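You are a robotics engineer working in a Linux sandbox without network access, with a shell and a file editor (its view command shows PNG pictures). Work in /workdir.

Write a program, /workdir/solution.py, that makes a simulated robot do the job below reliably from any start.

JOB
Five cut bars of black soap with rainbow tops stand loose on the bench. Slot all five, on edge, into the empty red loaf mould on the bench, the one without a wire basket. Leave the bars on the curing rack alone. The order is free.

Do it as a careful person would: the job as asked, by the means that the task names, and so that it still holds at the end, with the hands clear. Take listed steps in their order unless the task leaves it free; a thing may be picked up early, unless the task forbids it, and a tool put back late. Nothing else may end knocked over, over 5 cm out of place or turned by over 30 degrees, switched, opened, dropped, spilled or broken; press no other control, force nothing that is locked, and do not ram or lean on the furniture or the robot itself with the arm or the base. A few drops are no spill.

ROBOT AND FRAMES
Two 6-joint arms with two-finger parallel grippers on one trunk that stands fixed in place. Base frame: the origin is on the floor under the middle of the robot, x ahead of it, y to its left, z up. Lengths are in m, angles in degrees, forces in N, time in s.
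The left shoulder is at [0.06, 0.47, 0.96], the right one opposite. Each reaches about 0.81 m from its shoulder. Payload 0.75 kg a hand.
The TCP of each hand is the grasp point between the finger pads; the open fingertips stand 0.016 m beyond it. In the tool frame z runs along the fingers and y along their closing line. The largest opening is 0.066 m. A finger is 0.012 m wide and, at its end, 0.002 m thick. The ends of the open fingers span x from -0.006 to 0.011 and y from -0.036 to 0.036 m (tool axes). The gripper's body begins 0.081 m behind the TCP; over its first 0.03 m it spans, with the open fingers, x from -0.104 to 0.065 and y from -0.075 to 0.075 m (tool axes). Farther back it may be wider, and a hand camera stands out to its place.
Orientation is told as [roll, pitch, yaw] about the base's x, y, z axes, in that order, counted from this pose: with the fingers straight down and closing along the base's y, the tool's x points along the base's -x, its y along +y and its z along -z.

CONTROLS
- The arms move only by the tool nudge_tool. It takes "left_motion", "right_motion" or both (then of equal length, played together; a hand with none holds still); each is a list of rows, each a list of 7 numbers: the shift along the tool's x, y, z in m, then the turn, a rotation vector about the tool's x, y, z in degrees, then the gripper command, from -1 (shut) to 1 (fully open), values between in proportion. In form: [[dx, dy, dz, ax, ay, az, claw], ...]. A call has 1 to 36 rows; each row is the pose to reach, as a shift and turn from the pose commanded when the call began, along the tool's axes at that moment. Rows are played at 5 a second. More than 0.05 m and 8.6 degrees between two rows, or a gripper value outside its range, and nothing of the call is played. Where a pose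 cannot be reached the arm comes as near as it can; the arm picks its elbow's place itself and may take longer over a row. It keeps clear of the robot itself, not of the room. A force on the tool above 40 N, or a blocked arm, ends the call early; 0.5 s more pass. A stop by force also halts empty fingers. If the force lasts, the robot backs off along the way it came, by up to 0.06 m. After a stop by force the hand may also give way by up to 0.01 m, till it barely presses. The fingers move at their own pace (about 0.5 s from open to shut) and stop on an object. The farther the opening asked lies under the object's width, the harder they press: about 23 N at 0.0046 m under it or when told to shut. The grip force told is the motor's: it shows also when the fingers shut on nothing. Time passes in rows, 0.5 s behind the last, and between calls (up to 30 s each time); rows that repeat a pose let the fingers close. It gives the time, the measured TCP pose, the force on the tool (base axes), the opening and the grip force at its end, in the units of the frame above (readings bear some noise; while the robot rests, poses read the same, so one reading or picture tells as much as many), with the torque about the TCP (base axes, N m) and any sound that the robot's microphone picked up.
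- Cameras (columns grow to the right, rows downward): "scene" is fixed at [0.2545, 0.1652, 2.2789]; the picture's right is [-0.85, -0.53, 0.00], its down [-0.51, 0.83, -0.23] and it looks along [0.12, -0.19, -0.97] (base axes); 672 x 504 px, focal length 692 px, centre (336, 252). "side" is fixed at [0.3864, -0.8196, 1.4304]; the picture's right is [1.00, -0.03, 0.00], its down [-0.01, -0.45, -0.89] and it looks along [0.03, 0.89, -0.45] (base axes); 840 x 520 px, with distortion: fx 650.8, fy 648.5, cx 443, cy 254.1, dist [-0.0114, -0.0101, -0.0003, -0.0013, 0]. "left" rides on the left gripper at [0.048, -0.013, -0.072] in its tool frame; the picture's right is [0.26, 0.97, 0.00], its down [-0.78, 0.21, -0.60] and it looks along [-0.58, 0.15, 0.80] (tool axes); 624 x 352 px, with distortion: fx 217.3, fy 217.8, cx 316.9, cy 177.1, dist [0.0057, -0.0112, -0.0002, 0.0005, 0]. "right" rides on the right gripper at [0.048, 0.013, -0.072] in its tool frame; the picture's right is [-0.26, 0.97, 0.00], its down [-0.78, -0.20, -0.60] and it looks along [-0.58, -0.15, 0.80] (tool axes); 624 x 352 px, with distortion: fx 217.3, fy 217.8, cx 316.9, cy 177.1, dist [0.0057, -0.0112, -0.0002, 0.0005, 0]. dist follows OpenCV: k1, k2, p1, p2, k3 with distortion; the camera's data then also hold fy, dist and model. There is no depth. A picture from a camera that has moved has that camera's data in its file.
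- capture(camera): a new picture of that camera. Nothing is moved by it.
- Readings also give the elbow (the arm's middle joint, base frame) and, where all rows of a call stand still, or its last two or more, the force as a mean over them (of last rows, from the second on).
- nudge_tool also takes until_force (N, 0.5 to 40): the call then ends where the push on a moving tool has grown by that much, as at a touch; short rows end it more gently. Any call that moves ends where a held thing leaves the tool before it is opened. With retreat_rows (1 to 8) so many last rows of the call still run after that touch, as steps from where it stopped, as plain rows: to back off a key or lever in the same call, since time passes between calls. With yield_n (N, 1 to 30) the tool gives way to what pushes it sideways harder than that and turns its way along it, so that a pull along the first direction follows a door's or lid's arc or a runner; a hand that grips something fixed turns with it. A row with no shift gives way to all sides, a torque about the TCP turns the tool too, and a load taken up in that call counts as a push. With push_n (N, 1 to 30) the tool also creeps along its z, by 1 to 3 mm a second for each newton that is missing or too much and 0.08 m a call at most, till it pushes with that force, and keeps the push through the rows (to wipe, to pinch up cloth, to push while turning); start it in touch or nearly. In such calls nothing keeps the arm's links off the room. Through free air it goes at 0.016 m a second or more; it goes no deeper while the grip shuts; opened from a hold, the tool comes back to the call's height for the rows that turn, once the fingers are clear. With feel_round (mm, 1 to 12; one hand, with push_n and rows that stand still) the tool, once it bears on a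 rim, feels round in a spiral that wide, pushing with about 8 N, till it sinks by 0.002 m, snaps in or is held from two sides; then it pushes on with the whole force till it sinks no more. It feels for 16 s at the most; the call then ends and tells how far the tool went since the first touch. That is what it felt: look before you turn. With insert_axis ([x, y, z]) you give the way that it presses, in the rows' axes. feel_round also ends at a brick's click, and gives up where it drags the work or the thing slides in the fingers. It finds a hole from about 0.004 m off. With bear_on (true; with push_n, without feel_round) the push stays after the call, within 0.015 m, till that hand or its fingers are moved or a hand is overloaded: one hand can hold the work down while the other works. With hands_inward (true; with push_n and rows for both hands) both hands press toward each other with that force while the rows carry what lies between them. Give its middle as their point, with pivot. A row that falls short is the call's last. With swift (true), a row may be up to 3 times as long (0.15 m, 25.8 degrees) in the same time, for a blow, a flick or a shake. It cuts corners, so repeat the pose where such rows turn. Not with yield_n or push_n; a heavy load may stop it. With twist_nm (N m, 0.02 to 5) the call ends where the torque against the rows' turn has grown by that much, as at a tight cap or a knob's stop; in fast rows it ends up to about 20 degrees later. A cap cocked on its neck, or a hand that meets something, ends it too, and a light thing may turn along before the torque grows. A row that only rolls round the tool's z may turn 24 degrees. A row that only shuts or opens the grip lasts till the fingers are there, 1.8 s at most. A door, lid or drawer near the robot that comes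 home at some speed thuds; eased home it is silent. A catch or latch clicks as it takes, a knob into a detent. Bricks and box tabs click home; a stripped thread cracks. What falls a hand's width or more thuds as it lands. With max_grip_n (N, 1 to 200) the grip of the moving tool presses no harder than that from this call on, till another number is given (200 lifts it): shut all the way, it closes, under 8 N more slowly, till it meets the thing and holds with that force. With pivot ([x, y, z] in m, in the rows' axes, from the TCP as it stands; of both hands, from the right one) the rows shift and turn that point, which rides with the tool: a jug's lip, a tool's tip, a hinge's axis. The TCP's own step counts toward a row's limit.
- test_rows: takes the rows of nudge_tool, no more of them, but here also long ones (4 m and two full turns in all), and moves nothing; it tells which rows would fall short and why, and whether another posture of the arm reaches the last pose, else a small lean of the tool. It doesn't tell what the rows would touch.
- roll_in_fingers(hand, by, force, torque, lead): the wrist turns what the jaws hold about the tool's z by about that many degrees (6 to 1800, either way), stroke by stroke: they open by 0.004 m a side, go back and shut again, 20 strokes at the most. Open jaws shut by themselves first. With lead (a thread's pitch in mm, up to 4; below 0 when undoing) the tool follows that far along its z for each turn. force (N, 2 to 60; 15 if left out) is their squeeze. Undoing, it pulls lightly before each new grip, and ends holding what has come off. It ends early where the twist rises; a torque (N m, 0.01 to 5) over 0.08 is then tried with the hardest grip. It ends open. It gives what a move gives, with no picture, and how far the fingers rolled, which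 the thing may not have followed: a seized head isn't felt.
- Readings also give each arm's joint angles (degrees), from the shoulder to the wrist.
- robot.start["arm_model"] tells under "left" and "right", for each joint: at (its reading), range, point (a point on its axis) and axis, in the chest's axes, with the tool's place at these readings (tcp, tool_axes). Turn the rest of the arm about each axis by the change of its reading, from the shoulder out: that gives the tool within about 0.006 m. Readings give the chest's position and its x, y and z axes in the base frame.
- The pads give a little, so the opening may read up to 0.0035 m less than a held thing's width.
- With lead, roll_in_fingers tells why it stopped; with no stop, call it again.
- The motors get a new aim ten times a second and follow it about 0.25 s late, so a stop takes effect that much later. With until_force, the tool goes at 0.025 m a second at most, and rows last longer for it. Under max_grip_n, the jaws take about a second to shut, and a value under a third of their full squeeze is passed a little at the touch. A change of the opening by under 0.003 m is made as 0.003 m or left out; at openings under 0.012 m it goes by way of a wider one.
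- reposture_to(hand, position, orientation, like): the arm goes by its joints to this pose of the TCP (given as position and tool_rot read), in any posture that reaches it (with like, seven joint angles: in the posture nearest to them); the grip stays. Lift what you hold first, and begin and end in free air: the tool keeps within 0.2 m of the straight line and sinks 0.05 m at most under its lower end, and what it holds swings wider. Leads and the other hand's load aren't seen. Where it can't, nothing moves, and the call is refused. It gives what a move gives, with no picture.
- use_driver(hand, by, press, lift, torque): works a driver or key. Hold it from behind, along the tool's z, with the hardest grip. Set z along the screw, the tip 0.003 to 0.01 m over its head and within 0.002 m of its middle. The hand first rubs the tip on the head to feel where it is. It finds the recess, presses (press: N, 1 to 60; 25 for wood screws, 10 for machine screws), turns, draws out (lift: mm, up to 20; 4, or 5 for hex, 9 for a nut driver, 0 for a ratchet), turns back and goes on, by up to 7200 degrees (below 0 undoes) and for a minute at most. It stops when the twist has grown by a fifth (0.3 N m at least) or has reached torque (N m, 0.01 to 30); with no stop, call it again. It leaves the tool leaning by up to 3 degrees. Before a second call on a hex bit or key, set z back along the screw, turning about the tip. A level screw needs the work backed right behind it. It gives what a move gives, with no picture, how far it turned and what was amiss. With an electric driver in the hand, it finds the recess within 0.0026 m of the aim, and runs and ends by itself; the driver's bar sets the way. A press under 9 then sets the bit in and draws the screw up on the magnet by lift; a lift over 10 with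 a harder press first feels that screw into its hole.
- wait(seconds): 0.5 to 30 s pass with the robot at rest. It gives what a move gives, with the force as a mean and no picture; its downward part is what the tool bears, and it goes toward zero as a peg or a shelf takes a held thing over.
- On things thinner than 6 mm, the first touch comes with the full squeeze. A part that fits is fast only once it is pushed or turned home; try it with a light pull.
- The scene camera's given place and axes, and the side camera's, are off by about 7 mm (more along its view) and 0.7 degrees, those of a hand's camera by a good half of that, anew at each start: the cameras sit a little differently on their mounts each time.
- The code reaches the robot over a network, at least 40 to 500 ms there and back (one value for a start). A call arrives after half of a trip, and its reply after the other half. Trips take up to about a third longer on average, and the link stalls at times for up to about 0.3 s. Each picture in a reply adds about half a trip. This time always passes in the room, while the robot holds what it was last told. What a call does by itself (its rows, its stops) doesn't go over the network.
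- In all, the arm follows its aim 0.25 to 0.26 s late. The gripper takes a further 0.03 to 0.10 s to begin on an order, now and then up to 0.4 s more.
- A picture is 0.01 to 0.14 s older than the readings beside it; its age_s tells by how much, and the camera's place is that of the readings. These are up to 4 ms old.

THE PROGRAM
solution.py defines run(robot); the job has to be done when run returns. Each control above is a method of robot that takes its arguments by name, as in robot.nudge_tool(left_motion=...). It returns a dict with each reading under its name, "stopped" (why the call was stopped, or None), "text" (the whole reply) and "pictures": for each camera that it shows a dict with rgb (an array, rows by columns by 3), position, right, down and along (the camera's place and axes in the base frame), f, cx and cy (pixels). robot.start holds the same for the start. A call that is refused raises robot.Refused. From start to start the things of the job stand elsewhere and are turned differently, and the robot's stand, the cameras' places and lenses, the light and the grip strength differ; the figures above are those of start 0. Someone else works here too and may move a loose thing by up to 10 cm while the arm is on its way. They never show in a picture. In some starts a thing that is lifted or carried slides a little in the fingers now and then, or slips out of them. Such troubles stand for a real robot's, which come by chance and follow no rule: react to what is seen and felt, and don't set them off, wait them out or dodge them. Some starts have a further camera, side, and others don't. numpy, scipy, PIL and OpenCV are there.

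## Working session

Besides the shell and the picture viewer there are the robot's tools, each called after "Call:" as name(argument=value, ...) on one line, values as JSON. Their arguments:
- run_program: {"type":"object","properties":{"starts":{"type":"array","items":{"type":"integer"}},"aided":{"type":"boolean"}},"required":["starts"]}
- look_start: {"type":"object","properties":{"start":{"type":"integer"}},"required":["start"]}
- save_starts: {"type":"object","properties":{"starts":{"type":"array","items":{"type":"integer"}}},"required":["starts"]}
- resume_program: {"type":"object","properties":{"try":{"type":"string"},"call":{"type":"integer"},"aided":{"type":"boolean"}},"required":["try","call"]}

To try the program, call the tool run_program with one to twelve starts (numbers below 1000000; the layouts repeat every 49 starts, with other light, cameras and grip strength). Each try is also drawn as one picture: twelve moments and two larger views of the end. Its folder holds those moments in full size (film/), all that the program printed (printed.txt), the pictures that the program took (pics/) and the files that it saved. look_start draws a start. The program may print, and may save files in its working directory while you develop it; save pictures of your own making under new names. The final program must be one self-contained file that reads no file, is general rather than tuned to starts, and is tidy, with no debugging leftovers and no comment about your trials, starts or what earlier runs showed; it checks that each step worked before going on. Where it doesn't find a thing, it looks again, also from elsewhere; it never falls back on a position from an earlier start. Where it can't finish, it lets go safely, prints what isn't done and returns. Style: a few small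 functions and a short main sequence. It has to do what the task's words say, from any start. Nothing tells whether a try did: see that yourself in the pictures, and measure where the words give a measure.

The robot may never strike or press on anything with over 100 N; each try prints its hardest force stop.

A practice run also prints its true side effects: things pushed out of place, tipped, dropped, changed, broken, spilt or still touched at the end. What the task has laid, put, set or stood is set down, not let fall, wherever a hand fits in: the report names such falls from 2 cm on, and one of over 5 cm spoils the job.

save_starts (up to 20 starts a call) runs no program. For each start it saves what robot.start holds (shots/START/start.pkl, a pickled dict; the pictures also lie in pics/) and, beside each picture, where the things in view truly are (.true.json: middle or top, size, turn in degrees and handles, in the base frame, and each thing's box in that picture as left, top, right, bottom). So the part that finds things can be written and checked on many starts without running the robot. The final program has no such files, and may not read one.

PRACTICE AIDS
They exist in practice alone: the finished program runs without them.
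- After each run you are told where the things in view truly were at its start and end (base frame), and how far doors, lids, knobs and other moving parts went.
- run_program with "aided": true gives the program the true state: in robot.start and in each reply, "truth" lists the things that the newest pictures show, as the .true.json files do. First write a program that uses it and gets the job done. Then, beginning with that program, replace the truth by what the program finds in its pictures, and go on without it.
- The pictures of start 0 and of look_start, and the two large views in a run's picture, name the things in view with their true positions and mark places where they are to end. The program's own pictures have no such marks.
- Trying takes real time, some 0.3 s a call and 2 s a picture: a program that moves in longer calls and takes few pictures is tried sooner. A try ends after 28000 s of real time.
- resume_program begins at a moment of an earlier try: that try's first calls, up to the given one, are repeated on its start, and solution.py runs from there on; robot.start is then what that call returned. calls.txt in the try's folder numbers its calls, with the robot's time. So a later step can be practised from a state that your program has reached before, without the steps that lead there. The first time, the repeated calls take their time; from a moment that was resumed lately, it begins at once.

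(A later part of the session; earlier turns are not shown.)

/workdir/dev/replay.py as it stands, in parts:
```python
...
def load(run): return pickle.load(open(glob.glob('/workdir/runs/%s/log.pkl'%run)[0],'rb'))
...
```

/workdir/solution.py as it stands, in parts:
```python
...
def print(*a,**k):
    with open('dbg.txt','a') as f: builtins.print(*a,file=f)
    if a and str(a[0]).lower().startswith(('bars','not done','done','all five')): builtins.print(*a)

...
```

```bash
cd /workdir/dev; cat src/e_steps.py; cat spy.py draw.py sm.py
```

```text
# ---------------------------------------------------------------- the steps

def is_in(mould, bar):
    return np.all(abs(mould.inverse()(bar.p)[:2]) < HOLLOW[:2] / 2)


class Bench:
    """The mould and the bars as last seen, and the slots that are still to be filled."""

    def __init__(self, robot, arms):
        self.robot, self.arms = robot, arms
        self.offset = np.zeros(3)           # from where the scene camera sees a thing to where the hands find it
        self.view, self.mould, self.slots = None, None, None
        self.bars, self.slotted, self.fallen = [], [], []
        self.front = np.inf                 # the bench is known to reach this near
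        self.mishaps, self.relays, self.failed = dict.fromkeys(SHOULDER, 0), 0, []

    def solids(self, but=None):
        return [(self.mould, MOULD)] + [(bar, BAR_BOX) for bar in self.bars + self.fallen if bar is not but]

    def views(self):
        """The bench from the scene camera, and then from each empty hand."""
        self.view = View(self.robot.capture(camera='scene')['pictures']['scene'])
        self.view.camera += self.offset
        yield self.view
        for arm, y in product(self.arms.values(), (0.1, 0.35)):
            if not arm.held:
                arm.claw = 1.0
                arm.swing(within_reach(arm.side, pose((0.42, np.copysign(y, SHOULDER[arm.side][1]), BENCH + 0.3), Y * 144)
                                       @ pose(rotation=Z * 180)))
                view = arm.look()
                arm.park()
                yield view

    def survey(self):
        mould, standing, wanted = None, [], COUNT - sum(bool(arm.held) for arm in self.arms.values())
        for view in self.views():
            mould = mould or find_mould(view)
            standing += [bar for bar in find_rainbows(view, *WORKPLACE) if all(apart(bar, b) > 0.02 for b in standing)]
            shot('scene', view, [(mould, MOULD, None)] * bool(mould) + [(b, BAR, None) for b in standing])  #D
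            if mould and len(standing) >= wanted:
                break
        expect(mould, 'the mould is not to be seen')
        self.mould = facing(mould, self.mould.R[:, 0] if self.mould else X)
        self.slotted = [bar for bar in standing[:wanted] if is_in(mould, bar)]
        self.bars = [bar for bar in standing[:wanted] if not is_in(mould, bar)]
        print('SURVEY call', self.robot.n, 'loose', len(self.bars), 'in', len(self.slotted), 'flat', len(self.fallen), 'at', np.sort([round(self.mould.inverse()(b.p)[0] * 1e3) for b in self.slotted]))  #D


def viewpoint(side, mould, azimuth):
    """Where a hand points at the mould from so many degrees beside its shoulder and has it across its picture."""
    inward = turn(Z * azimuth) @ unit((mould.p - SHOULDER[side]) * (1, 1, 0))
    middle = mould(Z * MOULD[2])
    wrist = middle - 0.44 * unit(0.9 * inward - Z) - SHOULDER[side]
    wrist = SHOULDER[side] + unit(wrist) * np.clip(np.linalg.norm(wrist), 0.35, 0.54)
    pointing = unit(middle - wrist)
    along = mould.R[:, 0] * np.sign(mould.R[:, 0] @ np.cross(inward, Z))
    across = unit(along - pointing * (along @ pointing))
    tool = Pose(wrist + HAND * pointing, np.array([np.cross(across, pointing), across, pointing]).T)
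    return tool_at(side, joints(side, tool @ pose(rotation=Z * 15 * np.sign(SHOULDER[side][1]))).clip(-165, 165))


def calibrate(bench):
    """Look at the mould from several sides with each hand, and work out what the joints' readings are off by."""
    arms, before, looks = list(bench.arms.values()), bench.mould, []
    for k, arm in enumerate(arms):
        for azimuth in (-35, 0, 35):
            arm.swing(viewpoint(arm.side, bench.mould, azimuth))
            looks.append((k, arm.angles, arm.look()))
        arm.find_fingers([view for _, _, view in looks[-3:]])
        arm.park()

    def camera(x, k, angles):
        return tool_at(arms[k].side, angles + x[3:].reshape(2, 6)[k] * JOINT_DOUBT) @ arms[k].eye

    def mould(x):
        return before @ pose((*x[:2] * 0.015, 0), Z * x[2])

    def misses(x):
        seen = [mould(x).inverse() @ camera(x, k, angles) @ sighting for k, angles, sighting in sightings]
        rows = [np.r_[(s(Z * MOULD[2]) - Z * MOULD[2]) / 0.002, turn_vector(s.R) / 0.4] for s in seen]
        return np.concatenate([x, *(row / (1 + row @ row / 16) ** 0.25 for row in rows)])

    x = np.zeros(15)
    for rough in (True, False, False):
        sightings = []
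        for k, angles, view in looks:
            view.camera = camera(x, k, angles)
            if rough:
                guess = find_red_box(view, bench.mould.p, (0.05, 0.05), heading(bench.mould) + np.arange(-12, 13, 3))[0]
                seen, marks = fit_mould(view, guess, (16, 10, 6, 3, 2), 0.02, 4)
            else:
                seen, marks = fit_mould(view, mould(x), (8, 5, 3, 2), 0.004, 0.8)
            shot('cal', view, [(seen, MOULD, marks)])  #D
            print('   cal', k, len(marks), fmt(mould(x).inverse() @ seen))  #D
            if len(marks) > 80:
                sightings.append((k, angles, view.camera.inverse() @ seen))
        x = least_squares(misses, x).x
        print('   errors', np.round(x[3:].reshape(2, 6) * JOINT_DOUBT, 1).tolist(), 'mould', np.round(mould(x).p[:2], 3), '%.1f' % heading(mould(x)), 'rms', np.round(np.sqrt((misses(x)[15:].reshape(-1, 6) ** 2).mean(1)), 1))  #D
    bench.survey()
    expect(len({k for k, _, _ in sightings}) == 2 and apart(bench.mould, before) < 0.005, 'the hands did not see the mould well')
    for arm, error in zip(arms, x[3:].reshape(2, 6)):
        arm.error = error * JOINT_DOUBT
    bench.offset += mould(x).p - before.p
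    bench.front = min(frame(box_corners(size))[:, 0].min() for frame, size in bench.solids()) + bench.offset[0]


def pick(bench, arm, bar, grip):
    """Look at a bar from close by, grip it from above and lift it."""
    def tool(height=0):
        return facing(seen, grip.way) @ grip.tool + Z * height

    seen, arm.claw = bar, 1.0
    arm.swing(within_reach(arm.side, tool(0.085)))
    view = arm.look()
    around = find_rainbows(view, bar.p, (0.14, 0.14), least=0.83)
    same = [b for b in around if apart(b, bar) < 0.02 and b.R[:, 0] @ bar.R[:, 0] > 0.97]
    new = [(b, BAR_BOX) for b in around if all(apart(b, known) > 0.025 for known in bench.bars + bench.slotted)]
    shot('hover', view, [(b, BAR, None) for b in around])  #D
    expect(same and clearance(tool()(hand_points(grip.gap)), new) > 0.005, 'a bar is not where it was')
    seen, marks = fit_bar(view, same[0], (6, 3, 2), (0.005, 0.005, 0.002), (0, 0, 2))
    print('   hover', fmt(bar.inverse() @ seen), len(marks))  #D
    arm.fingers(grip.gap)
    arm.move(within_reach(arm.side, tool(0.065), 0.59), tool(0.04))
    view = arm.look()
    hovered, (seen, marks) = seen, fit_bar(view, seen, (6, 3, 2), 0.002, (0, 0, 1))
    shot('near', view, [(seen, BAR, marks)])  #D
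    print('   near', fmt(hovered.inverse() @ seen), len(marks), 'tool', fmt(tool(0.04).inverse() @ arm.pose))  #D
    expect(len(ridge_marks(view, seen)) >= 4 and apart(seen, hovered) < 0.008, 'the bar is not under the hand')
    bench.failed.append(tool())
    arm.move(tool(), step=0.012, learn=0)
    print('   down', np.round(facing(bar, grip.way).R.T @ (arm.pose.p - tool().p) * 1e3, 1))  #D
    expect(arm.pose.p[2] - tool().p[2] < 0.006, 'the fingers do not get down round the bar')
    arm.fingers(0)
    if not 0.021 < arm.gap < 0.030:
        arm.fingers(grip.gap)
        raise Setback('the fingers did not shut on the bar')
    arm.take(seen)
    bench.failed.pop()
    bench.bars = [other for other in bench.bars if other is not bar]
    bench.view.hide(bar(box_corners(BAR_BOX)))
    print('   take', fmt(grip.tool @ facing(arm.held, -X)), 'gap', arm.gap, 'y %.1f' % (arm.held(Z * RIDGE_Z)[1] * 1e3))  #D
    arm.move(arm.pose @ pose(arm.held.R[:, 2] * 0.02), learn=0)
    arm.rise()


def let_go(arm, shift=0):
    arm.fingers(0.034)
    arm.held = None
    arm.move(arm.pose + shift + Z * 0.03, step=0.015, learn=0)


def sight(arm, mould, least_ends):
    """The mould as the hand sees it past the bar that it holds, or None."""
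    view = arm.track()
    seen, marks = fit_mould(view, mould, (9, 5, 3, 2), (0.004, 0.004, 0.003), (0.5, 0.5, 1.5))
    sides, ends = (np.sum(abs(marks[:, k]) == MOULD[k] / 2) for k in (1, 0))
    tag = 'high' if least_ends else 'low'  #D
    shot(tag, view, [(seen, MOULD, marks), (arm.pose @ arm.held, BAR, None)])  #D
    print('  ', tag, fmt(mould.inverse() @ seen), '%d/%d' % (sides, ends))  #D
    return upright(seen, MOULD[2]) if sides >= 20 and ends >= least_ends else None


def approach(bench, arm, slot):
    """Bring the held bar over its slot; the mould as seen from there."""
    def over(mould, along, height, tip, beyond):
        bar = in_slot(mould, along, LEAN, arm.side, DEPTH + height, tip, PLAY)
        back = in_slot(mould, 0, 0, arm.side).R[:, 0]
        return within_reach(arm.side, drawn_back(bar @ arm.grip, back, mould(Z * MOULD[2]) - back * beyond), 0.585)

    for along, height in ((0.4 * slot.entry, 0.045), (-0.02, 0.08), (slot.entry, 0.06)):
        expect(placing_cost(arm.side, arm.grip, bench.mould, slot) < 25, 'the slot is out of reach with this grip')
        arm.swing(over(bench.mould, along, height, 0, 0.01))
        mould = sight(arm, bench.mould, 10)
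        if mould:
            arm.move(over(mould, slot.entry, 0.016, TIP, MOULD[1] / 2), step=0.02)
            mould = sight(arm, mould, 0)
        if mould:
            return mould
        print('Setback: NOMOULD')  #D
        bench.mould = facing(find_mould(next(bench.views())) or bench.mould, bench.mould.R[:, 0])
    raise Setback('the mould is not where it was')


def ends(arm, mould, slot):
    """Look at the held bar: how deep in the mould its two ends are, and the play between the leading one and its wall."""
    arm.track()
    foot = (arm.pose @ arm.grip.inverse())(box_corners(BAR)[::2].reshape(2, 2, 3))
    far, near = in_slot(mould, slot.entry, 0, arm.side).inverse()(foot[[0, 1], foot[..., 2].argmin(1)])
    report(arm, 'ends %.0f %.0f play %.1f' % (1e3 * (DEPTH - near[2]), 1e3 * (DEPTH - far[2]), 1e3 * (HOLLOW[1] / 2 - near[0])), in_slot(mould, slot.entry, slot.lean, arm.side), mould)  #D
    return DEPTH - near[2], DEPTH - far[2], HOLLOW[1] / 2 - near[0]


def enter(arm, mould, slot):
    """Dip one end of the held bar into the mould, lay it against its wall and swing the other end in."""
    def tool(depth, tip, play, lean=LEAN):
        return in_slot(mould, slot.entry, lean, arm.side, DEPTH - depth, tip, play) @ arm.grip

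    arm.move(tool(-0.012, TIP, PLAY), tool(-0.006, TIP, PLAY), step=0.008)
    arm.move(tool(0.0065, TIP, PLAY), tool(0.007, TIP * 0.8, -PUSH), step=0.003, learn=0)
    near, far, play = ends(arm, mould, slot)
    for _ in range(3):
        expect(near > 0, 'the bar has landed on the rim')
        arm.move(tool(0.007, 3, play - PUSH), tool(0.017, 0, play - PUSH), step=0.003, learn=0)
        near, far, play = ends(arm, mould, slot)
        if min(near, far) > 0.008:
            return arm.move(tool(0.034, 0, play, slot.lean), step=0.008, learn=0)
    raise Setback('the bar has caught on the rim')


def lower(arm, mould, slot):
    """Take the bar down from wherever the walls have led it, slide it to its seat and let go."""
    along = mould.R[:, 0]
    for press in (0.005, 0.015, 0.025):
        bar = arm.pose @ arm.grip.inverse()
        floor = arm.pose + Z * (BENCH + FLOOR - bar(box_corners(BAR))[:, 2].min())
        rest = along @ (in_slot(mould, slot.seat, slot.lean, arm.side).p - bar.p)
        if slot.seat > slot.entry and rest > 0.004:
            arm.move(floor, floor + Z * 0.003 + along * (rest + 0.005), step=0.006, learn=0)
        arm.move(floor + along * rest + Z * -press, step=0.008, learn=0)
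        if min(ends(arm, mould, slot)[:2]) > DEPTH - 0.008:
            print('   left')  #D
            return let_go(arm, along * 0.0004 * slot.lean)
    raise Setback('the bar does not go down to the floor')


def insert(bench, arm, slot):
    mould = approach(bench, arm, slot)
    enter(arm, mould, slot)
    lower(arm, mould, slot)


def set_aside(bench, arm, slot):
    """Stand the held bar on a bare part of the bench."""
    with suppress(Setback):
        arm.track()
    tool = arm.grip
    tilt = np.degrees(np.arctan2(-tool.R[0, 2], -tool.R[2, 2]))
    tool = Pose(tool.p, turn(Y * min(52 - tilt, 0)) @ tool.R)
    _, place = spare_place(arm.side, tool, bench, slot)
    expect(place, 'there is no room to set the bar down')
    print('   ASIDE', fmt(place))  #D
    arm.swing(within_reach(arm.side, place @ tool + Z * 0.125))
    arm.move(place @ tool + Z * 0.025, step=0.02)
    arm.move(place @ tool + Z * -0.006, step=0.005, learn=0)
    expect(arm.pose.p[2] - (place @ tool).p[2] < 0.012, 'the bar does not get down to the bench')
    let_go(arm)


def attempt(step, *arguments):
    """Whether a step has worked; if not, say why."""
    try:
        step(*arguments)
    except Setback as why:
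        print('Setback:', why)
        return False
    return True


def slot_next(bench):
    """Take the next bar to its slot; where that is too hard, to a better place on the bench."""
    row, bar, grip, straight = plan(bench, [Row(0, bench.mould, bench.slots)] if bench.slots else rows(bench.mould))
    arm, bench.mould = bench.arms[grip.side], row.mould
    print(' PLAN', grip.side, 'bar', np.round(bar.p[:2], 3), 'grip', fmt(grip.tool @ pose(rotation=Y * 180)), 'gap %.3f' % grip.gap, 'slot', np.round(row.slots[0], 3), 'direct' if straight else 'RELAY')  #D
    slot = row.slots[0]
    before = min([row.mould.inverse()(b.p)[0] for b in bench.slotted], default=1)
    slot = slot._replace(entry=np.clip(before - slot.spacing + 0.003, 0.0018 * slot.lean - 0.107, slot.entry))
    pick(bench, arm, bar, grip)
    for _ in range(3 if straight else 0):
        if arm.held and attempt(insert, bench, arm, slot):
            bench.slots, bench.relays = row.slots[1:], 0
            return
    bench.mishaps[arm.side] += 2 * straight
    bench.relays += not straight
    set_aside(bench, arm, slot)


def clear_and_look(bench):
    for arm in bench.arms.values():
        if arm.held:
            set_aside(bench, arm, (bench.slots or rows(bench.mould)[0].slots)[0])
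        arm.park()
    bench.survey()


def run(robot):
    robot = Spy(robot)  #D
    bench = Bench(robot, {side: Arm(robot, side) for side in SHOULDER})
    calibrated = False
    for _ in range(16):
        if not attempt(clear_and_look, bench):
            continue
        if not calibrated:
            calibrated = attempt(calibrate, bench)
        elif bench.bars and bench.slots != []:
            attempt(slot_next, bench)
        else:
            break
    robot.save()  #D
    print('bars in the mould:', len(bench.slotted))
    verdict(robot)  #D


import pickle
class Spy:
    """Logs every call."""
    def __init__(s,robot):
        s.robot=robot; s.start=robot.start; s.Refused=robot.Refused; s.log=[('start',None,robot.start)]; s.last=dict(robot.start); s.n=0; s.mould=([t for t in robot.start.get('truth',[]) if t['name']=='empty loaf mould'] or [None])[0]
    def __getattr__(s,name):
        def call(**k):
            r=getattr(s.robot,name)(**k); s.n+=1; s.last.update(r); s.mould=([t for t in r.get('truth',[]) if t['name']=='empty loaf mould'] or [s.mould])[0]; s.log.append((name,k,r))
            if r.get('stopped'): print('   STOP',s.n,r['stopped'])
            extra=[l for l in r.get('text','').split('\n') if l and not l.startswith(('left_','right_','left joints','right joints','chest','clock','force stops'))and 'stops so far' not in l]
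            if extra and name!='capture': print('   TEXT',s.n,' '.join(extra)[:200])
            return r
        return call
    def save(s): pickle.dump(s.log,open('log.pkl','wb'))
    def truth(s,name): return [t for t in s.last.get('truth',[]) if t['name']==name]
_shots=[0]
def shot(tag,view,items):
    _shots[0]+=1
    cv2.imwrite('v%03d_%s.jpg'%(_shots[0],tag),overlay(view,items)[:,:,::-1])
def fmt(P): return '[%s | %s]'%(' '.join('%.1f'%a for a in P.p*1e3),' '.join('%.1f'%a for a in turn_vector(P.R)))
def report(arm,tag,slot,mould):
    robot=arm.robot; o=['    ',tag]
    if arm.held: o+=['est',fmt(slot.inverse()@arm.pose@facing(arm.held,-X))]
    B=robot.truth('bar of rainbow soap'); M=[robot.mould] if robot.mould else []
    if B and M:
        b=min(B,key=lambda t:np.linalg.norm(t['centre']-arm.pose.p+Z*0.02)); m=M[0]
        F=facing(pose(m['centre'],Z*m['yaw']),mould.R[:,0]); q=F.inverse()(b['centre'])
        o+=['true along %d across %d z %d tilt %s yaw %d'%(q[0]*1e3,round(q[1]*1e3*np.sign(F.R[:,1]@slot.R[:,0])),round((b['centre'][2]-0.942)*1e3),b.get('tilt'),(b['yaw']-m['yaw'])%180-90),'M',m['centre'],m['yaw']]
    print(*o)
import builtins
def print(*a,**k):
    with open('dbg.txt','a') as f: builtins.print(*a,file=f)
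    if a and str(a[0]).lower().startswith(('bars','not done','done','all five')): builtins.print(*a)

def verdict(robot):
    B=robot.truth('bar of rainbow soap'); M=[robot.mould] if robot.mould else []
    if not (B and M): return
    m=M[0]; F=pose(m['centre'],Z*m['yaw']); o=[]
    for b in B:
        q=F.inverse()(b['centre'])
        o.append('in%d/%d/%d'%(q[0]*1e3,round((b['centre'][2]-0.942)*1e3),b['tilt']) if abs(q[0])<.15 and abs(q[1])<.045 else 'OUT%s/%d'%(b['centre'],b['tilt']))
    m0=[t for t in robot.start['truth'] if t['name']=='empty loaf mould']
    print('VERDICT',*sorted(o),'mould moved',np.round((np.array(m['centre'])-m0[0]['centre'])[:2]*1e3) if m0 else '',m['yaw']-m0[0]['yaw'] if m0 else '')
def overlay(view, items, scale=2):
    im=cv2.resize((np.clip(view.rgb+(1-view.free[...,None])*[0,0,0.12],0,1)**0.7*255).astype(np.uint8),None,fx=scale,fy=scale,interpolation=cv2.INTER_CUBIC)
    def P(q): return tuple(int(round(a)) for a in ((q+0.5)*scale-0.5)*16)
    for frame,size,marks in items:
        C=box_corners(size)
        for a,b in product(C,C):
            if np.count_nonzero(a-b)==1 and (b-a).sum()>0:
                U=view.project(frame(np.linspace(a,b,12)))
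                for u,v in zip(U,U[1:]): cv2.line(im,P(u),P(v),(0,255,255),1,cv2.LINE_AA,4)
        if marks is not None:
            for m in marks: cv2.circle(im,P(m[3:5]),32,(255,255,0),-1,cv2.LINE_AA,4)
    return im
import sys,glob,re
for d in sorted(glob.glob('/workdir/runs/%s_*'%sys.argv[1]),key=lambda d:int(d.split('start')[1])):
    try: L=open(d+'/dbg.txt').read().split('\n')
    except FileNotFoundError: print(d,'no dbg'); continue
    o=[d.split('/')[-1]]
    for l in L:
        w=l.split()
        if not w: continue
        if w[0]=='PLAN': o.append('|'+w[1][0]+('' if 'direct' in l else 'RELAY'))
        elif w[0]=='SURVEY':
            t='(%s)'%'/'.join(re.findall(r'(?:loose|in|flat) (\d)',l)).replace('/0)',')')
            if o[-1]!=t: o.append(t)
        elif w[0]=='STOP': o.append('STOP%s:%s'%(w[1],'slip' if 'left the tool' in l else ' '.join(w[6:10])))
        elif w[0]=='Setback:': o.append('<'+' '.join(w[1:])+'>')
        elif w[0] in('ASIDE','RAISE','TURN'): o.append(w[0])
        elif w[0]=='left': o.append('ok')
        elif w[0]=='VERDICT': o.append('\n    '+l)
    print(*o)
```

```bash
cd /workdir/dev; for f in x_roll.py x_drag.py x_topple.py t_raise.py x_mk.py x_data.py x_res.py st.sh t_fall.py; do echo "=== $f"; cat $f; done
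```

```text
=== x_roll.py
def setup(robot):
    arm=Arm(robot,'left'); arm.error=np.array([1.0,0.5,-0.1,0.2,-0.1,-0.5]); arm.mount=pose((-0.001,0.0017,0.0038)).inverse()
    return arm
def flat(robot):
    return [(t['centre'],t['yaw'],t['tilt']) for t in robot.truth('bar of rainbow soap') if t['centre'][1]>0.1 and t['centre'][0]>0.33]
def run(robot):
    robot=Spy(robot); arm=setup(robot)
    c,yaw,_=flat(robot)[0]
    F=facing(pose((c[0],c[1],BENCH),Z*(yaw+90)),-X)   # x outward over the foot
    O=F@pose((0.036,0,0))
    K=np.array([0.011,0,0.016])
    def tool(theta,c,up=0):
        k=turn(Y*theta)@np.array([-D,0,0.026])+Z*(up-c)
        R=turn(Y*(180+LEAN))
        return O@Pose(k-R@K,R)
    n=[0]
    def look(tag):
        v=arm.look(); cv2.imwrite('l%d.png'%n[0],v.data['rgb'][:,:,::-1]); n[0]+=1
        builtins.print(tag,np.round(O.inverse()(arm.pose(K))*1e3,1),np.round(arm.angles),flat(robot),robot.last['left_contact_force'])
    arm.claw=2*GAP/OPEN-1
    arm.swing(tool(0,0,0.08)); arm.move(tool(0,0,0.01)); arm.move(tool(0,0,0.004)); look('over')
    arm.move(tool(0,C),step=0.003,learn=0); look('press')
    R=turn(Y*(180+LEAN))
    for u,w in PATH:
        arm.move(O@Pose(np.array([u,0,w])/1000-R@K,R),step=0.003,learn=0); look((u,w))
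    arm.move(arm.pose+O.R[:,0]*0.015,arm.pose+O.R[:,0]*0.02+Z*0.1); look('end')
    robot.save()
=== x_drag.py
def run(robot):
    robot,bench=resume(robot); arm=bench.arms['left']
    def tool(F,tilt,z): 
        R=turn(Y*(180+tilt)); return F@Pose(Z*z-R@np.array([0.0045,0,0.016]),R)
    def now(tag=None):
        arm.look(); o=min(odd(robot),key=lambda o:abs(o[0][1]-0.3))
        if tag: builtins.print(tag,o[0][:2],o[1],np.round(arm.pose((0.0045,0,0.016)),3))
        return o
    F=facing(pose((0.351,0.296,BENCH+0.026),Z*0),-X)
    arm.claw=2*0.05/OPEN-1
    arm.swing(tool(F,0,0.06)); now('hover'); arm.move(tool(F,0,0.015)); now('near'); arm.move(tool(F,0,-0.004),step=0.005,learn=0); now('pressed')
    for d in (0.02,0.04):
        arm.move(tool(F+Y*d,0,-0.004),step=0.008,learn=0); now('drag')
    arm.move(tool(F+Y*0.04,0,0.03),learn=0)
    # spin by pushing the ends with a shut fingertip pair is not tried here; drag a corner in an arc instead
    arm.fingers(0)
    for k in range(2):
        c,y,t=now('before'); C=pose((c[0],c[1],BENCH+0.026),Z*y); p0=C((0.032,0.02,0))
        G=lambda p: Pose(np.array(p),F.R)
        arm.move(tool(G(p0),0,0.03),tool(G(p0),0,-0.005),step=0.008,learn=0)
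        for a in (30,60,90):
            arm.move(*[tool(G((C@pose(rotation=Z*b))((0.032,0.02,0))),0,-0.005) for b in (a-20,a-10,a)],step=0.008,learn=0); now('arc%d'%a)
        arm.move(arm.pose+Z*0.035,learn=0)
    robot.save()
=== x_topple.py
def setup(robot):
    arm=Arm(robot,'left'); arm.error=np.array([1.0,0.5,-0.1,0.2,-0.1,-0.5]); arm.mount=pose((-0.001,0.0017,0.0038)).inverse()
    return arm
def flat(robot):
    return [(t['centre'],t['yaw'],t['tilt']) for t in robot.truth('bar of rainbow soap') if t['centre'][1]>0.1 and t['centre'][0]>0.33]
def run(robot):
    robot=Spy(robot); arm=setup(robot)
    Arm(robot,'right').park()
    F=facing(pose((0.392,0.218,BENCH),Z*(-116+90)),X)
    R=turn(Y*(180-12))
    arm.claw=0.3
    arm.swing(F@Pose(np.array([-0.04,0,0.15]),R))
    for x,z in ((-0.04,0.045),(-0.02,0.045),(-0.015,0.045),(-0.01,0.045),(-0.005,0.045),(0,0.045),(0.005,0.045)):
        arm.move(F@Pose(np.array([x,0,z]),R),step=0.01); arm.look(); builtins.print(np.round(F.inverse()(arm.pose.p)*1e3),flat(robot))
    arm.move(F@Pose(np.array([-0.02,0,0.12]),R)); arm.look(); builtins.print(flat(robot))
    robot.save()
=== t_raise.py
exec(open('/workdir/dev/replay.py').read())
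P=builtins.print
def prising(hinge,roll,tilt,angle,shift=(0,0,0)):
    R=turn(Y*(angle-13))@turn(Z*90*roll)@turn(Y*(180+tilt))
    return hinge@Pose(turn(Y*angle)@(-0.0057,0,0.026)+shift-R@(0.004,-0.033*roll,0.016),R)
def one(yaw):
    rows=[]
    for x in (0.45,0.39,0.33,0.27):
        r=''
        for y in np.arange(0.5,-0.11,-0.05):
            H=pose((x,y,BENCH),Z*yaw); best=(np.inf,'.. ')
            for roll,tilt in product((1,-1),(0,15,-15,30,-30)):
                T=[prising(H,roll,tilt,a) for a in (0,25,50,75)]
                c=max(strain('left',t) for t in T)+(tilt/25)**2
                if c<np.inf and abs(np.diff([joints('left',t) for t in T],axis=0)).max()>60: c=np.inf
                best=min(best,(c,'%d%s '%(min(c,9) if c<99 else 9,'abc'[abs(tilt)//15])))
            r+=best[1] if best[0]<9 else '.. '
        rows.append(r)
    return rows
from multiprocessing import Pool
Ys=list(range(0,360,30)); R=Pool(2).map(one,Ys)
for k in range(0,12,4):
    P(*['%-39s'%('foot towards %d (y .5 .. -.1)'%y) for y in Ys[k:k+4]],sep='|')
    for i in range(4): P(*[R[j][i] for j in range(k,k+4)],sep='|')
H=pose((0,0,0))
for tilt in (0,15,30,-15,-30): P(tilt,[round(prising(H,1,tilt,a,(0,0,-0.008))(hand_points(0.05))[48*2:,2].min()*1e3) for a in (0,25,50,75)])
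=== x_mk.py
def upset(bench,rng,mode,bar=None):
    """Test helper: take a bar and leave it flat or on end."""
    c=[(best_grip(side,tilt,0.06,b,bench.solids(but=b))+(b,)) for b in ([bar] if bar else bench.bars) for side in SHOULDER for tilt in ((0,12) if mode=='E' else (18,32))]
    cost,grip,bar=min(c,key=lambda c:c[0]+rng.uniform(0,2)); arm=bench.arms[grip.side]
    pick(bench,arm,bar,grip)
    for n in range(20000):
        R=turn(Z*rng.uniform(0,360))@(turn(Y*68) if mode=='E' else turn(X*rng.choice([-40,40])))
        mid=np.array([bench.front+rng.uniform(0.06,0.2),rng.uniform(-0.38,0.38),0]); b=Pose(mid-R@(Z*0.035),R)
        b=b+Z*(BENCH+0.001-b(box_corners(BAR))[:,2].min()); T=b@arm.grip
        if clearance(np.array([[*mid[:2],BENCH]]),bench.solids()+bench.junk)>0.085-n*2e-6 and strain(arm.side,T+Z*0.04)<1 and T(hand_points(0.05))[:,2].min()>BENCH+0.008 and clearance(T(hand_points(0.05)),bench.solids()+bench.junk)>0.015 and is_bare(bench.view,pose((*mid[:2],BENCH))): break
    else: raise Setback('no place')
    arm.swing(within_reach(arm.side,T+Z*0.12)); arm.move(T+Z*0.02); arm.move(T,step=0.006); arm.fingers(OPEN); arm.held=None
    arm.move(arm.pose@pose(Z*-0.05)+Z*0.02,step=0.015)
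    bench.junk.append((pose((*mid[:2],BENCH)),np.array([0.09,0.09,0.088])))
    arm.swing(within_reach(arm.side,facing(pose((*mid[:2],BENCH+0.17),Z*np.degrees(np.arctan2(*(SHOULDER[arm.side]-mid)[1::-1]))),SHOULDER[arm.side]-mid)@pose(rotation=Y*200))); arm.look()
    arm.park()
def state(bench):
    return dict(arms={s:(a.error.tolist(),a.eye.p.tolist(),a.eye.R.tolist()) for s,a in bench.arms.items()},offset=bench.offset.tolist(),front=float(bench.front))
=== x_data.py
exec(MK)
def run(robot):
    robot=Spy(robot); rng=np.random.default_rng(int(abs(robot.start['left_position'][0])*1e5))
    bench=Bench(robot,{side:Arm(robot,side) for side in SHOULDER}); bench.junk=[]
    clear_and_look(bench); calibrate(bench)
    for mode in rng.permutation(list('FFE')):
        attempt(upset,bench,rng,mode)
        for a in bench.arms.values(): a.park()
        next(bench.views())
    print('STATE',robot.n,state(bench))
    builtins.print(robot.n,[(t['centre'],t['yaw'],t['tilt']) for t in robot.truth('bar of rainbow soap') if t['tilt']>3])
    robot.save()
=== x_res.py
def resume(robot):
    robot=Spy(robot); st=dict(robot.wait(seconds=0.5)); st['pictures']={s:robot.capture(camera=s)['pictures'][s] for s in SHOULDER}
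    robot.start=st
    bench=Bench(robot,{side:Arm(robot,side) for side in SHOULDER})
    for s,(e,p,R) in STATE['arms'].items(): bench.arms[s].error=np.array(e); bench.arms[s].eye=Pose(np.array(p),np.array(R))
    bench.offset=np.array(STATE['offset']); bench.front=STATE['front']; bench.junk=[]
    return robot,bench
def odd(robot): return [(t['centre'],t['yaw'],t['tilt']) for t in robot.truth('bar of rainbow soap') if t['tilt']>3 and t['centre'][2]>0.8]
=== st.sh
#!/bin/bash
grep -h '^STATE' /workdir/runs/$1/dbg.txt | tail -1 | sed 's/^STATE [0-9]* /STATE=/'
=== t_fall.py
exec(open('/workdir/dev/replay.py').read())
import time
from mont import mont
P=builtins.print; ims=[]
def kind(b): return 'UEF?'[int(np.argmax(abs(b.R[2,[2,0,1]])))] if b.R[2,2]>-0.5 else 'D'
for run in sys.argv[1:]:
    L=load(run)
    r=[r for n,k,r in L if n=='capture' and k['camera']=='scene'][-1]; v=View(r['pictures']['scene']); t0=time.time()
    m=find_mould(v); st=find_rainbows(v,*WORKPLACE)
    tm=[t for n,k,rr in L for t in rr.get('truth',[]) if t['name']=='empty loaf mould'][-1]; off=np.r_[np.array(tm['centre'][:2])-m.p[:2],0]
    v.hide(m(box_corners(MOULD)))
    for b in st: v.hide(b(box_corners(BAR_BOX)))
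    F=find_fallen(v,*WORKPLACE)
    P(run,len(st),'%.1fs'%(time.time()-t0),[(t['centre'],t['yaw']) for t in r['truth'] if t['name'].startswith('bar') and t['tilt']>30])
    for sc,rm,b in F[:4]: P('   %.2f'%sc,rm,kind(b),np.round(b(Z*0.0365)+off,3),round(heading(b)))
    ims.append(cv2.resize(np.uint8(np.dstack([DBG.T]*3)*255),(1344,1008))); ims.append(overlay(v,[(b,BAR,None) for sc,rm,b in F if sc>0.5]))
mont(ims,4,"/tmp/z.png",0.36)
```

View /workdir/start0/pics/000_scene.png

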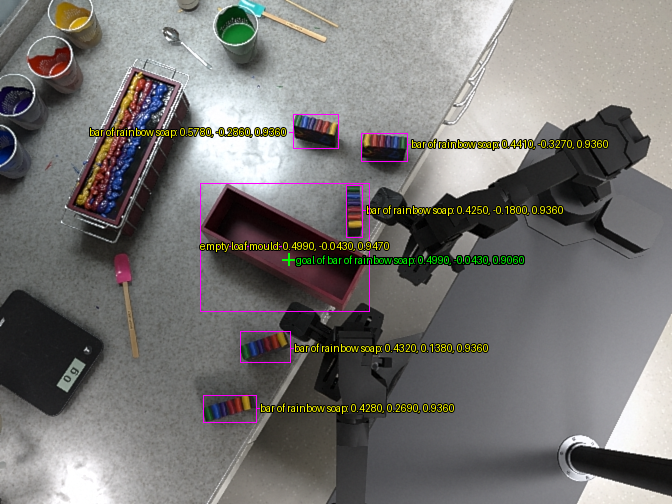

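```bash
cd /workdir; ls runs | tr '\n' ' '; echo; ls runs/030*; cat dev/x_g.py; echo ======; cat dev/x_t.py; echo =====; cat dev/x_b.py; cat runs/030*/printed.txt | head -40
```

```text
004_start22 005_start22 006_start18 007_start5 008_start22 009_start22 010_start22 010_start5 011_start18 011_start22 011_start5 012_start22 013_start0 013_start1 013_start2 013_start3 014_start3 015_start3 016_start3 017_start3 018_start3 019_start3 020_start3 021_start1 021_start3 022_start0 022_start1 022_start22 022_start3 023_start1 023_start3 024_start3 025_start3 026_start3 027_start3 028_start3 029_start3 030_start3 031_start4 031_start5 031_start6 031_start7 031_start8 031_start9 032_start10 032_start38 032_start43 032_start44 032_start8 032_start9 033_start0 033_start21 033_start32 033_start38 033_start44 033_start46 033_start7 033_start9 034_start0 034_start38 034_start44 034_start9 035_start10 035_start21 035_start34 035_start38 036_start21 036_start34 036_start36 036_start38 037_start11 037_start16 037_start2 037_start22 037_start27 037_start6 038_start27 039_start27 
calls.txt
film
film.png
l0.png
l1.png
l2.png
l3.png
l4.png
l5.png
l6.png
l7.png
l8.png
l9.png
pics
printed.txt
solution.py
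def setup(robot):
    arm=Arm(robot,'left'); arm.error=np.array([1.0,0.5,-0.1,0.2,-0.1,-0.5]); arm.mount=pose((-0.001,0.0017,0.0038)).inverse()
    return arm
def run(robot):
    robot=Spy(robot); arm=setup(robot)
    def tr(): return [(t['centre'],t['yaw'],t['tilt']) for t in robot.truth('bar of rainbow soap') if t['centre'][1]>0.1 and t['tilt']<30]
    builtins.print(tr())
    c,yaw,_=tr()[0]
    bar=facing(pose((c[0],c[1],BENCH),Z*yaw),-X)
    def tool(z,x=0.0,tw=0): return bar@pose((x,0,z+0.016),Z*tw)@pose(rotation=Y*180)@pose(X*-0.004)
    arm.claw=1.0
    arm.swing(tool(0.14)); v=arm.look()
    b=min(find_rainbows(v,bar.p,(0.05,0.05),0.001),key=lambda b:apart(b,bar)); b=fit_bar(v,b,(6,3,2),(0.005,0.005,0.002),(0,0,2))[0]
    builtins.print('seen',fmt(bar.inverse()@facing(b,-X))); bar=facing(b,-X)
    arm.fingers(0.04)
    for z in (58,62,64,66,68,70,72,74):
        arm.move(tool(z/1000,0.0071),step=0.01); arm.fingers(0,max_grip_n=6); g=arm.gap
        builtins.print(z,np.round(bar.inverse()(arm.pose((0.004,0,0.016)))*1e3,1),g,robot.last['left_finger_force']); arm.fingers(0.04)
    arm.move(tool(0.09)); arm.move(tool(0.09,0,90)); 
    for z in (72,70,68,66):
        arm.fingers(0.0545)
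        arm.move(tool(z/1000,0,90),step=0.004,learn=0); p=np.round(bar.inverse()(arm.pose((0.004,0,0.016)))*1e3,1); arm.fingers(0.03,max_grip_n=6); g=arm.gap
        builtins.print(z,p,np.round(bar.inverse()(arm.pose((0.004,0,0.016)))*1e3,1),g,robot.last['left_finger_force'])
        v=arm.look(); cv2.imwrite('l%d.png'%z,v.data['rgb'][:,:,::-1])
        arm.fingers(0.0545); arm.move(tool(0.08,0,90))
    builtins.print(tr())
======
def setup(robot):
    arm=Arm(robot,'left'); arm.error=np.array([1.0,0.5,-0.1,0.2,-0.1,-0.5]); arm.mount=pose((-0.001,0.0017,0.0038)).inverse()
    return arm
def flat(robot):
    return [(t['centre'],t['yaw'],t['tilt']) for t in robot.truth('bar of rainbow soap') if t['centre'][1]>0.1 and t['centre'][0]>0.33]
def run(robot):
    robot=Spy(robot); arm=setup(robot)
    c,yaw,_=flat(robot)[0]
    F=facing(pose((c[0],c[1],BENCH),Z*(yaw+90)),-X)   # x outward over the foot
    O=F@pose((0.036,0,0))
    n=[0]
    def look(tag):
        v=arm.look(); cv2.imwrite('l%d.png'%n[0],v.data['rgb'][:,:,::-1]); n[0]+=1
        builtins.print(tag,np.round(O.inverse()(arm.pose.p)*1e3,1),np.round(arm.angles),arm.gap,np.round(robot.last['left_contact_force']),robot.last['left_finger_force'],[(np.round(O.inverse()(c)*1e3).tolist(),y,t) for c,y,t in flat(robot)])
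    # O: x outward over the foot, z up; origin at the foot's lower edge
    O=F@pose((0.036+PUSH,0,0))
    def tool(theta,dx=0,dz=0):
        R=turn(Y*(theta-BETA))@turn(Z*90)@turn(Y*180)
        if abs(joints('left',O@Pose(np.zeros(3),turn(Z*90)@turn(Y*180)))[5])>130: R=R@turn(Z*180)
        sg=np.sign((turn(Y*-theta)@R)[0,1])
        b=0.070-0.066*np.cos(np.radians(BETA))
        B=turn(Y*theta)@np.array([-b,0,0.026])+(dx,0,dz)
        return O@Pose(B-R@np.array([0.004,sg*0.033,0.016]),R)
    arm.claw=1.0
    arm.swing(tool(0,-PUSH-0.01,0.06)); arm.move(tool(0,-PUSH-0.01,0.02)); arm.move(tool(0,-PUSH-0.01,0.004),step=0.006); look('down')
    arm.move(tool(0,0,0.004),step=0.004); look('pushed')
    arm.move(tool(0,0,-C),step=0.004,learn=0); look('press')
    arm.fingers(SHUT,max_grip_n=GRIP); look('shut')
    for a in range(0,75,15):
        arm.move(*[tool(t,SLIDE*t/75,-C) for t in (a+3,a+6,a+9,a+12,a+15)],learn=0); look(a+15)
        if flat(robot)[0][2]>105-a: break
    arm.fingers(OPEN); look('open'); arm.move(arm.pose@pose(Z*-0.04)+Z*0.02,step=0.01,learn=0); look('end')
=====
    # O: x outward over the foot, z up; origin at the foot's lower edge
    O=F@pose((0.036+PUSH,0,0))
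    def tool(theta,dx=0,dz=0):
        R=turn(Y*(theta-BETA))@turn(Z*90)@turn(Y*180)
        if abs(joints('left',O@Pose(np.zeros(3),turn(Z*90)@turn(Y*180)))[5])>130: R=R@turn(Z*180)
        sg=np.sign((turn(Y*-theta)@R)[0,1])
        b=0.070-0.066*np.cos(np.radians(BETA))
        B=turn(Y*theta)@np.array([-b,0,0.026])+(dx,0,dz)
        return O@Pose(B-R@np.array([0.004,sg*0.033,0.016]),R)
    arm.claw=1.0
    arm.swing(tool(0,-PUSH-0.01,0.06)); arm.move(tool(0,-PUSH-0.01,0.02)); arm.move(tool(0,-PUSH-0.01,0.004),step=0.006); look('down')
    arm.move(tool(0,0,0.004),step=0.004); look('pushed')
    arm.move(tool(0,0,-C),step=0.004,learn=0); look('press')
    arm.fingers(SHUT,max_grip_n=GRIP); look('shut')
    for a in range(0,75,15):
        arm.move(*[tool(t,SLIDE*t/75,-C) for t in (a+3,a+6,a+9,a+12,a+15)],learn=0); look(a+15)
        if flat(robot)[0][2]>105-a: break
    arm.fingers(OPEN); look('open'); arm.move(arm.pose@pose(Z*-0.04)+Z*0.02,step=0.01,learn=0); look('end')
down [-57.3   3.1  39.2] [-36.  48.  47.  -2.  97.  82.] 0.0659 [ 3. -4.  5.] 0.1 [([-42.0, 0.0, 13.0], -117.0, 90)]
pushed [-42.8   2.7  39.7] [-37.  45.  53.  -2.  95.  82.] 0.0659 [ 20. -14.   3.] 0.0 [([-33.0, 0.0, 13.0], -118.0, 90)]
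press [-41.1   2.8  30. ] [-37.  44.  56.  -2.  92.  82.] 0.0659 [13. -9. 18.] 0.1 [([-32.0, -0.0, 13.0], -118.0, 90)]
shut [-41.1   2.8  30.1] [-37.  44.  56.  -2.  92.  82.] 0.0655 [ 3. -1. 12.] 6.9 [([-32.0, -0.0, 13.0], -118.0, 90)]
15 [-30.2   3.1  42.8] [-38.  30.  75.   0.  71.  80.] 0.0629 [12. -7.  4.] 4.8 [([-25.0, -0.0, 22.0], -118.0, 74)]
30 [-16.9   3.8  51.2] [-40.  19.  92.   4.  51.  76.] 0.0622 [12. -8.  7.] 2.6 [([-17.0, 0.0, 30.0], -118.0, 59)]
45 [-1.8  4.3 56.4] [-42.  10. 107.  15.  31.  66.] 0.0611 [12. -8.  7.] 0.1 [([-8.0, 0.0, 35.0], -118.0, 43)]
60 [ 5.5  5.5 84.6] [-44.   2. 120.  62.  14.  18.] 0.0611 [ 14. -14.  28.] 0.0 [([-5.0, -0.0, 13.0], -118.0, 90)]
open [ 7.1  6.8 84.3] [-45.   2. 120.  62.  13.  19.] 0.0659 [ 12. -14.  24.] 0.1 [([-5.0, -0.0, 13.0], -118.0, 90)]
end [ 39.1   7.4 129.4] [-47.  -9. 120.  40.  21.  40.] 0.0659 [ 3.  1. -9.] 0.0 [([-5.0, -0.0, 13.0], -118.0, 90)]
```

```bash
cd /workdir/dev; cat t_slips.py; python3 t_slips.py 2>&1 | cut -c1-220 | tail -30; cat replay.py show.py mont.py
```

```text
import pickle,glob,numpy as np,sys
seen=set()
for f in sorted(glob.glob('/workdir/runs/*/log.pkl')):
    try: L=pickle.load(open(f,'rb'))
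    except Exception: continue
    for i,(n,k,r) in enumerate(L):
        if r.get('stopped') and 'left the tool' in r['stopped']:
            side='left' if 'left hand' in r['stopped'] else 'right'
            p=np.array(r[side+'_position'])
            after=None
            for n2,k2,r2 in L[i+1:]:
                if n2=='capture' and k2['camera']=='scene' and 'truth' in r2: after=r2['truth']; break
            m=[t for t in (after or []) if t['name']=='empty loaf mould']
            B=[t for t in (after or []) if t['name']=='bar of rainbow soap']
            b=min(B,key=lambda t:np.linalg.norm(np.array(t['centre'])[:2]-p[:2])) if B else None
            odd=[(t['centre'],t['tilt']) for t in B if t['tilt']>3]
            print(f.split('/')[3],i,side,np.round(p,3),'n',len(B),'nearest',b and (b['centre'],b['tilt']),'odd',odd,'M',m and m[0]['centre'][:2])
013_start0 108 left [0.415 0.254 1.074] n 5 nearest ([0.427, 0.266, 0.936], 0) odd [([0.004, -0.27, 0.038], 90), ([-0.148, -0.281, 0.013], 90)] M []
013_start0 141 right [ 0.417 -0.166  1.084] n 5 nearest ([0.402, -0.051, 0.942], 0) odd [([0.289, 0.152, 0.013], 90), ([0.422, -0.523, 0.013], 90), ([0.004, -0.272, 0.038], 90), ([-0.148, -0.281, 0.013], 90)] M []
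013_start1 278 right [ 0.362 -0.048  1.061] n 5 nearest ([0.404, -0.045, 0.936], 0) odd [([0.315, -0.251, 1.008], 90)] M []
013_start3 115 left [0.392 0.208 1.099] n 5 nearest ([0.289, 0.259, 0.936], 0) odd [([0.582, 0.242, 0.921], 96)] M []
015_start3 9 left [0.396 0.224 1.113] n 0 nearest None odd [] M []
016_start3 2 left [0.394 0.224 1.06 ] n 0 nearest None odd [] M []
032_start43 38 left [0.319 0.334 1.048] n 5 nearest ([0.312, 0.323, 0.936], 0) odd [] M []
034_start0 111 right [ 0.551 -0.252  1.107] n 5 nearest ([0.504, -0.13, 0.944], 90) odd [([0.504, -0.13, 0.944], 90)] M []
036_start34 45 left [0.376 0.194 1.064] n 5 nearest ([0.385, 0.169, 0.936], 0) odd [] M []
036_start36 120 left [0.252 0.153 1.056] n 5 nearest ([0.219, -0.026, 0.082], 180) odd [([0.219, -0.026, 0.082], 180)] M []
import sys,pickle,glob,os,builtins
exec(''.join(open('/workdir/dev/'+f).read() for f in sorted('src/'+x for x in os.listdir('/workdir/dev/src'))+['draw.py','spy.py']))
OUT=[]
def print(*a,**k): OUT.append(' '.join(map(str,a)))
def load(run): return pickle.load(open(glob.glob('/workdir/runs/%s/log.pkl'%run)[0],'rb'))
class Replay:
    Refused=KeyError
    def __init__(s,log): s.log=log; s.start=log[0][2]; s.n=0
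    def __getattr__(s,name):
        def call(**k):
            s.n+=1; assert s.log[s.n][0]==name,(s.n,name,s.log[s.n][0]); return s.log[s.n][2]
        return call
import sys,glob,cv2
sys.path.insert(0,'/workdir/dev')
from mont import mont
run=glob.glob('/workdir/runs/%s*'%sys.argv[1])[0]; f=sorted(glob.glob(run+'/v*.jpg'))
sel=[x for x in f if any(a in x.split('/')[-1] for a in sys.argv[2].split(','))]
a,b=(int(x) for x in sys.argv[3].split(':')) if len(sys.argv)>3 else (0,99)
ims=[]
for x in sel[a:b]:
    i=cv2.imread(x)[:,:,::-1].copy(); i=cv2.resize(i,None,fx=704/i.shape[0],fy=704/i.shape[0]); cv2.putText(i,x.split('/')[-1],(10,40),0,1.3,(255,255,0),3); ims.append(i)
mont(ims,3 if len(ims)>4 else 2,'/tmp/z.png',0.5 if len(ims)>4 else 0.7)
import pickle,sys,numpy as np,cv2
def mont(ims,cols,out,scale=1):
    ims=[cv2.resize(i,None,fx=scale,fy=scale,interpolation=cv2.INTER_AREA if scale<1 else cv2.INTER_CUBIC) for i in ims]
    h=max(i.shape[0] for i in ims);w=max(i.shape[1] for i in ims)
    rows=-(-len(ims)//cols)
    M=np.zeros((rows*h,cols*w,3),np.uint8)
    for k,i in enumerate(ims):
        M[k//cols*h:k//cols*h+i.shape[0],k%cols*w:k%cols*w+i.shape[1]]=i
    cv2.imwrite(out,M[:,:,::-1])
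if __name__=='__main__':
    ims=[]
    for s in sys.argv[3:]:
        d=pickle.load(open(f'shots/{s}/start.pkl','rb'))
        if sys.argv[1] in d['pictures']:
            i=d['pictures'][sys.argv[1]]['rgb'].copy()
            cv2.putText(i,s,(5,25),0,1,(255,255,0),2)
            ims.append(i)
    mont(ims,3,sys.argv[2])
```

View /workdir/runs/030_start3/film.png

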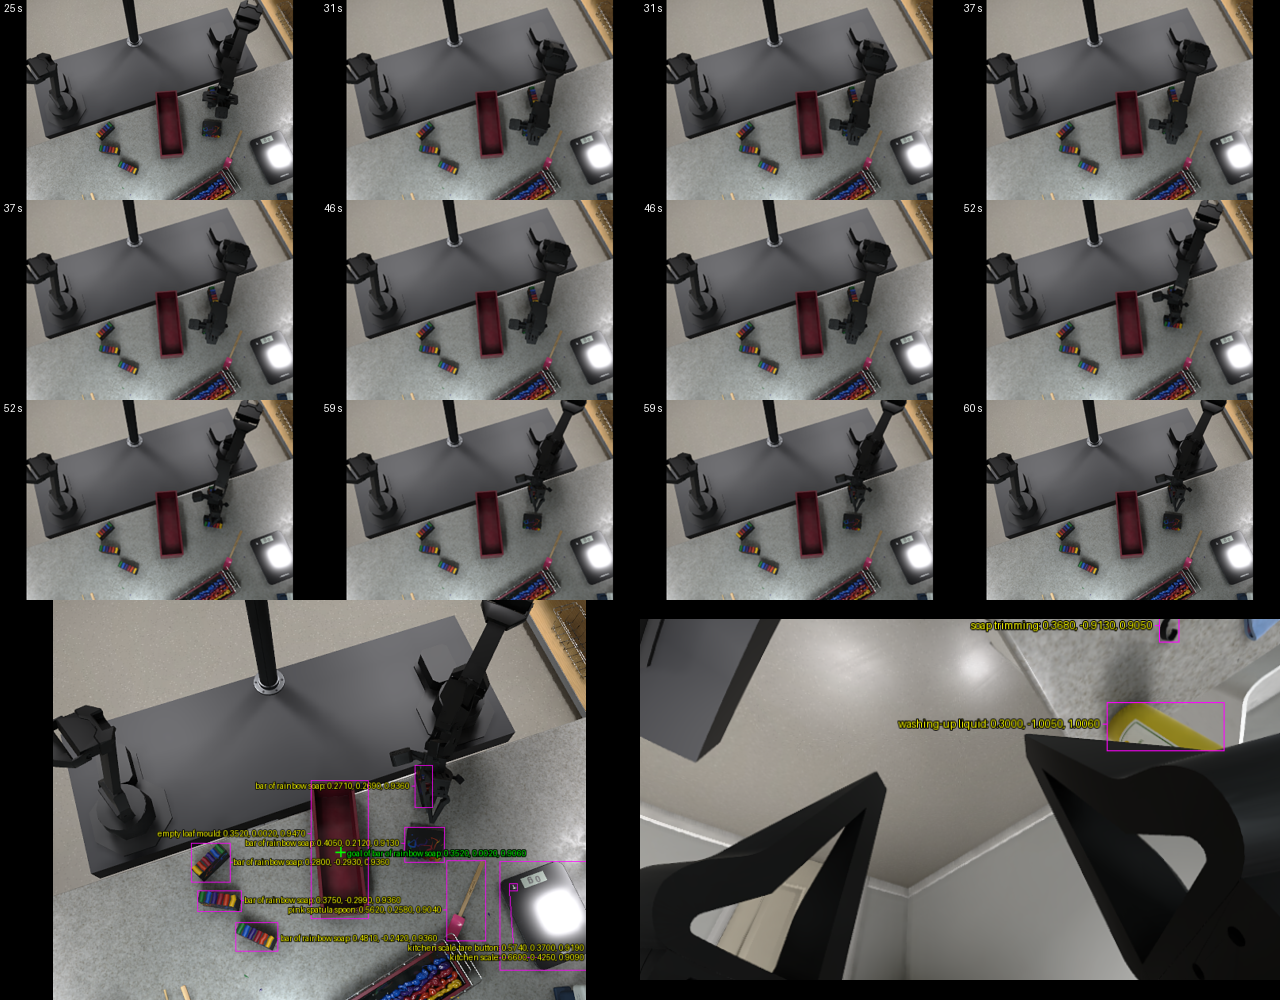

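```bash
cd /workdir; tail -5 runs/030*/calls.txt | cut -c1-300; grep -n "^PUSH=\|^BETA\|SLIDE=" runs/030*/solution.py | cut -c1-200; python3 -c "
import pickle
d=pickle.load(open('shots/0/start.pkl','rb'))
for j in d['arm_model']['left']['joints'] if 'joints' in d['arm_model']['left'] else d['arm_model']['left']: print(j)
"; cat runs/029*/printed.txt | cut -c1-200; grep -n "^PUSH=\|^BETA\|SLIDE=" runs/029*/solution.py | cut -c1-200
```

```text
39 55.0 s capture
40 56.7 s nudge_tool
41 56.9 s capture
42 59.4 s nudge_tool
43 59.6 s capture
879:BETA=13;PUSH=0.006;C=0.008;SHUT=0.060;GRIP=6;SLIDE=0.01
at
range
point
axis
slides
tcp
tool_axes
[([0.289, 0.259, 0.936], 170.0, 0)]
seen [-4.8 -2.6 1.6 | 0.0 0.0 1.1]
58 [ 7.7  0.1 56.1] 0.0259 7.1
62 [ 6.3 -1.9 64.2] 0.0259 6.8
64 [ 7.2  0.7 64.4] 0.0259 6.6
66 [ 8.   0.1 67.8] 0.0241 6.2
68 [ 7.4  1.4 67.2] 0.0237 5.9
70 [ 6.7 -1.  72.1] 0.0 0.1
72 [ 6.8 -0.2 72.1] 0.0 0.0
74 [ 9.   0.2 77.3] 0.0 19.1
72 [-0.1  0.4 72. ] [-0.2 -0.6 70.3] 0.03 0.0
70 [-0.1  0.6 69.5] [-0.6  0.2 69.2] 0.0292 0.2
68 [-0.6  0.  69.3] [-0.   0.7 69.3] 0.0307 2.3
66 [-1.1 -0.6 69.2] [-0.1  1.  69.3] 0.0385 3.5
[([0.3, 0.253, 0.936], 170.0, 0)]
```

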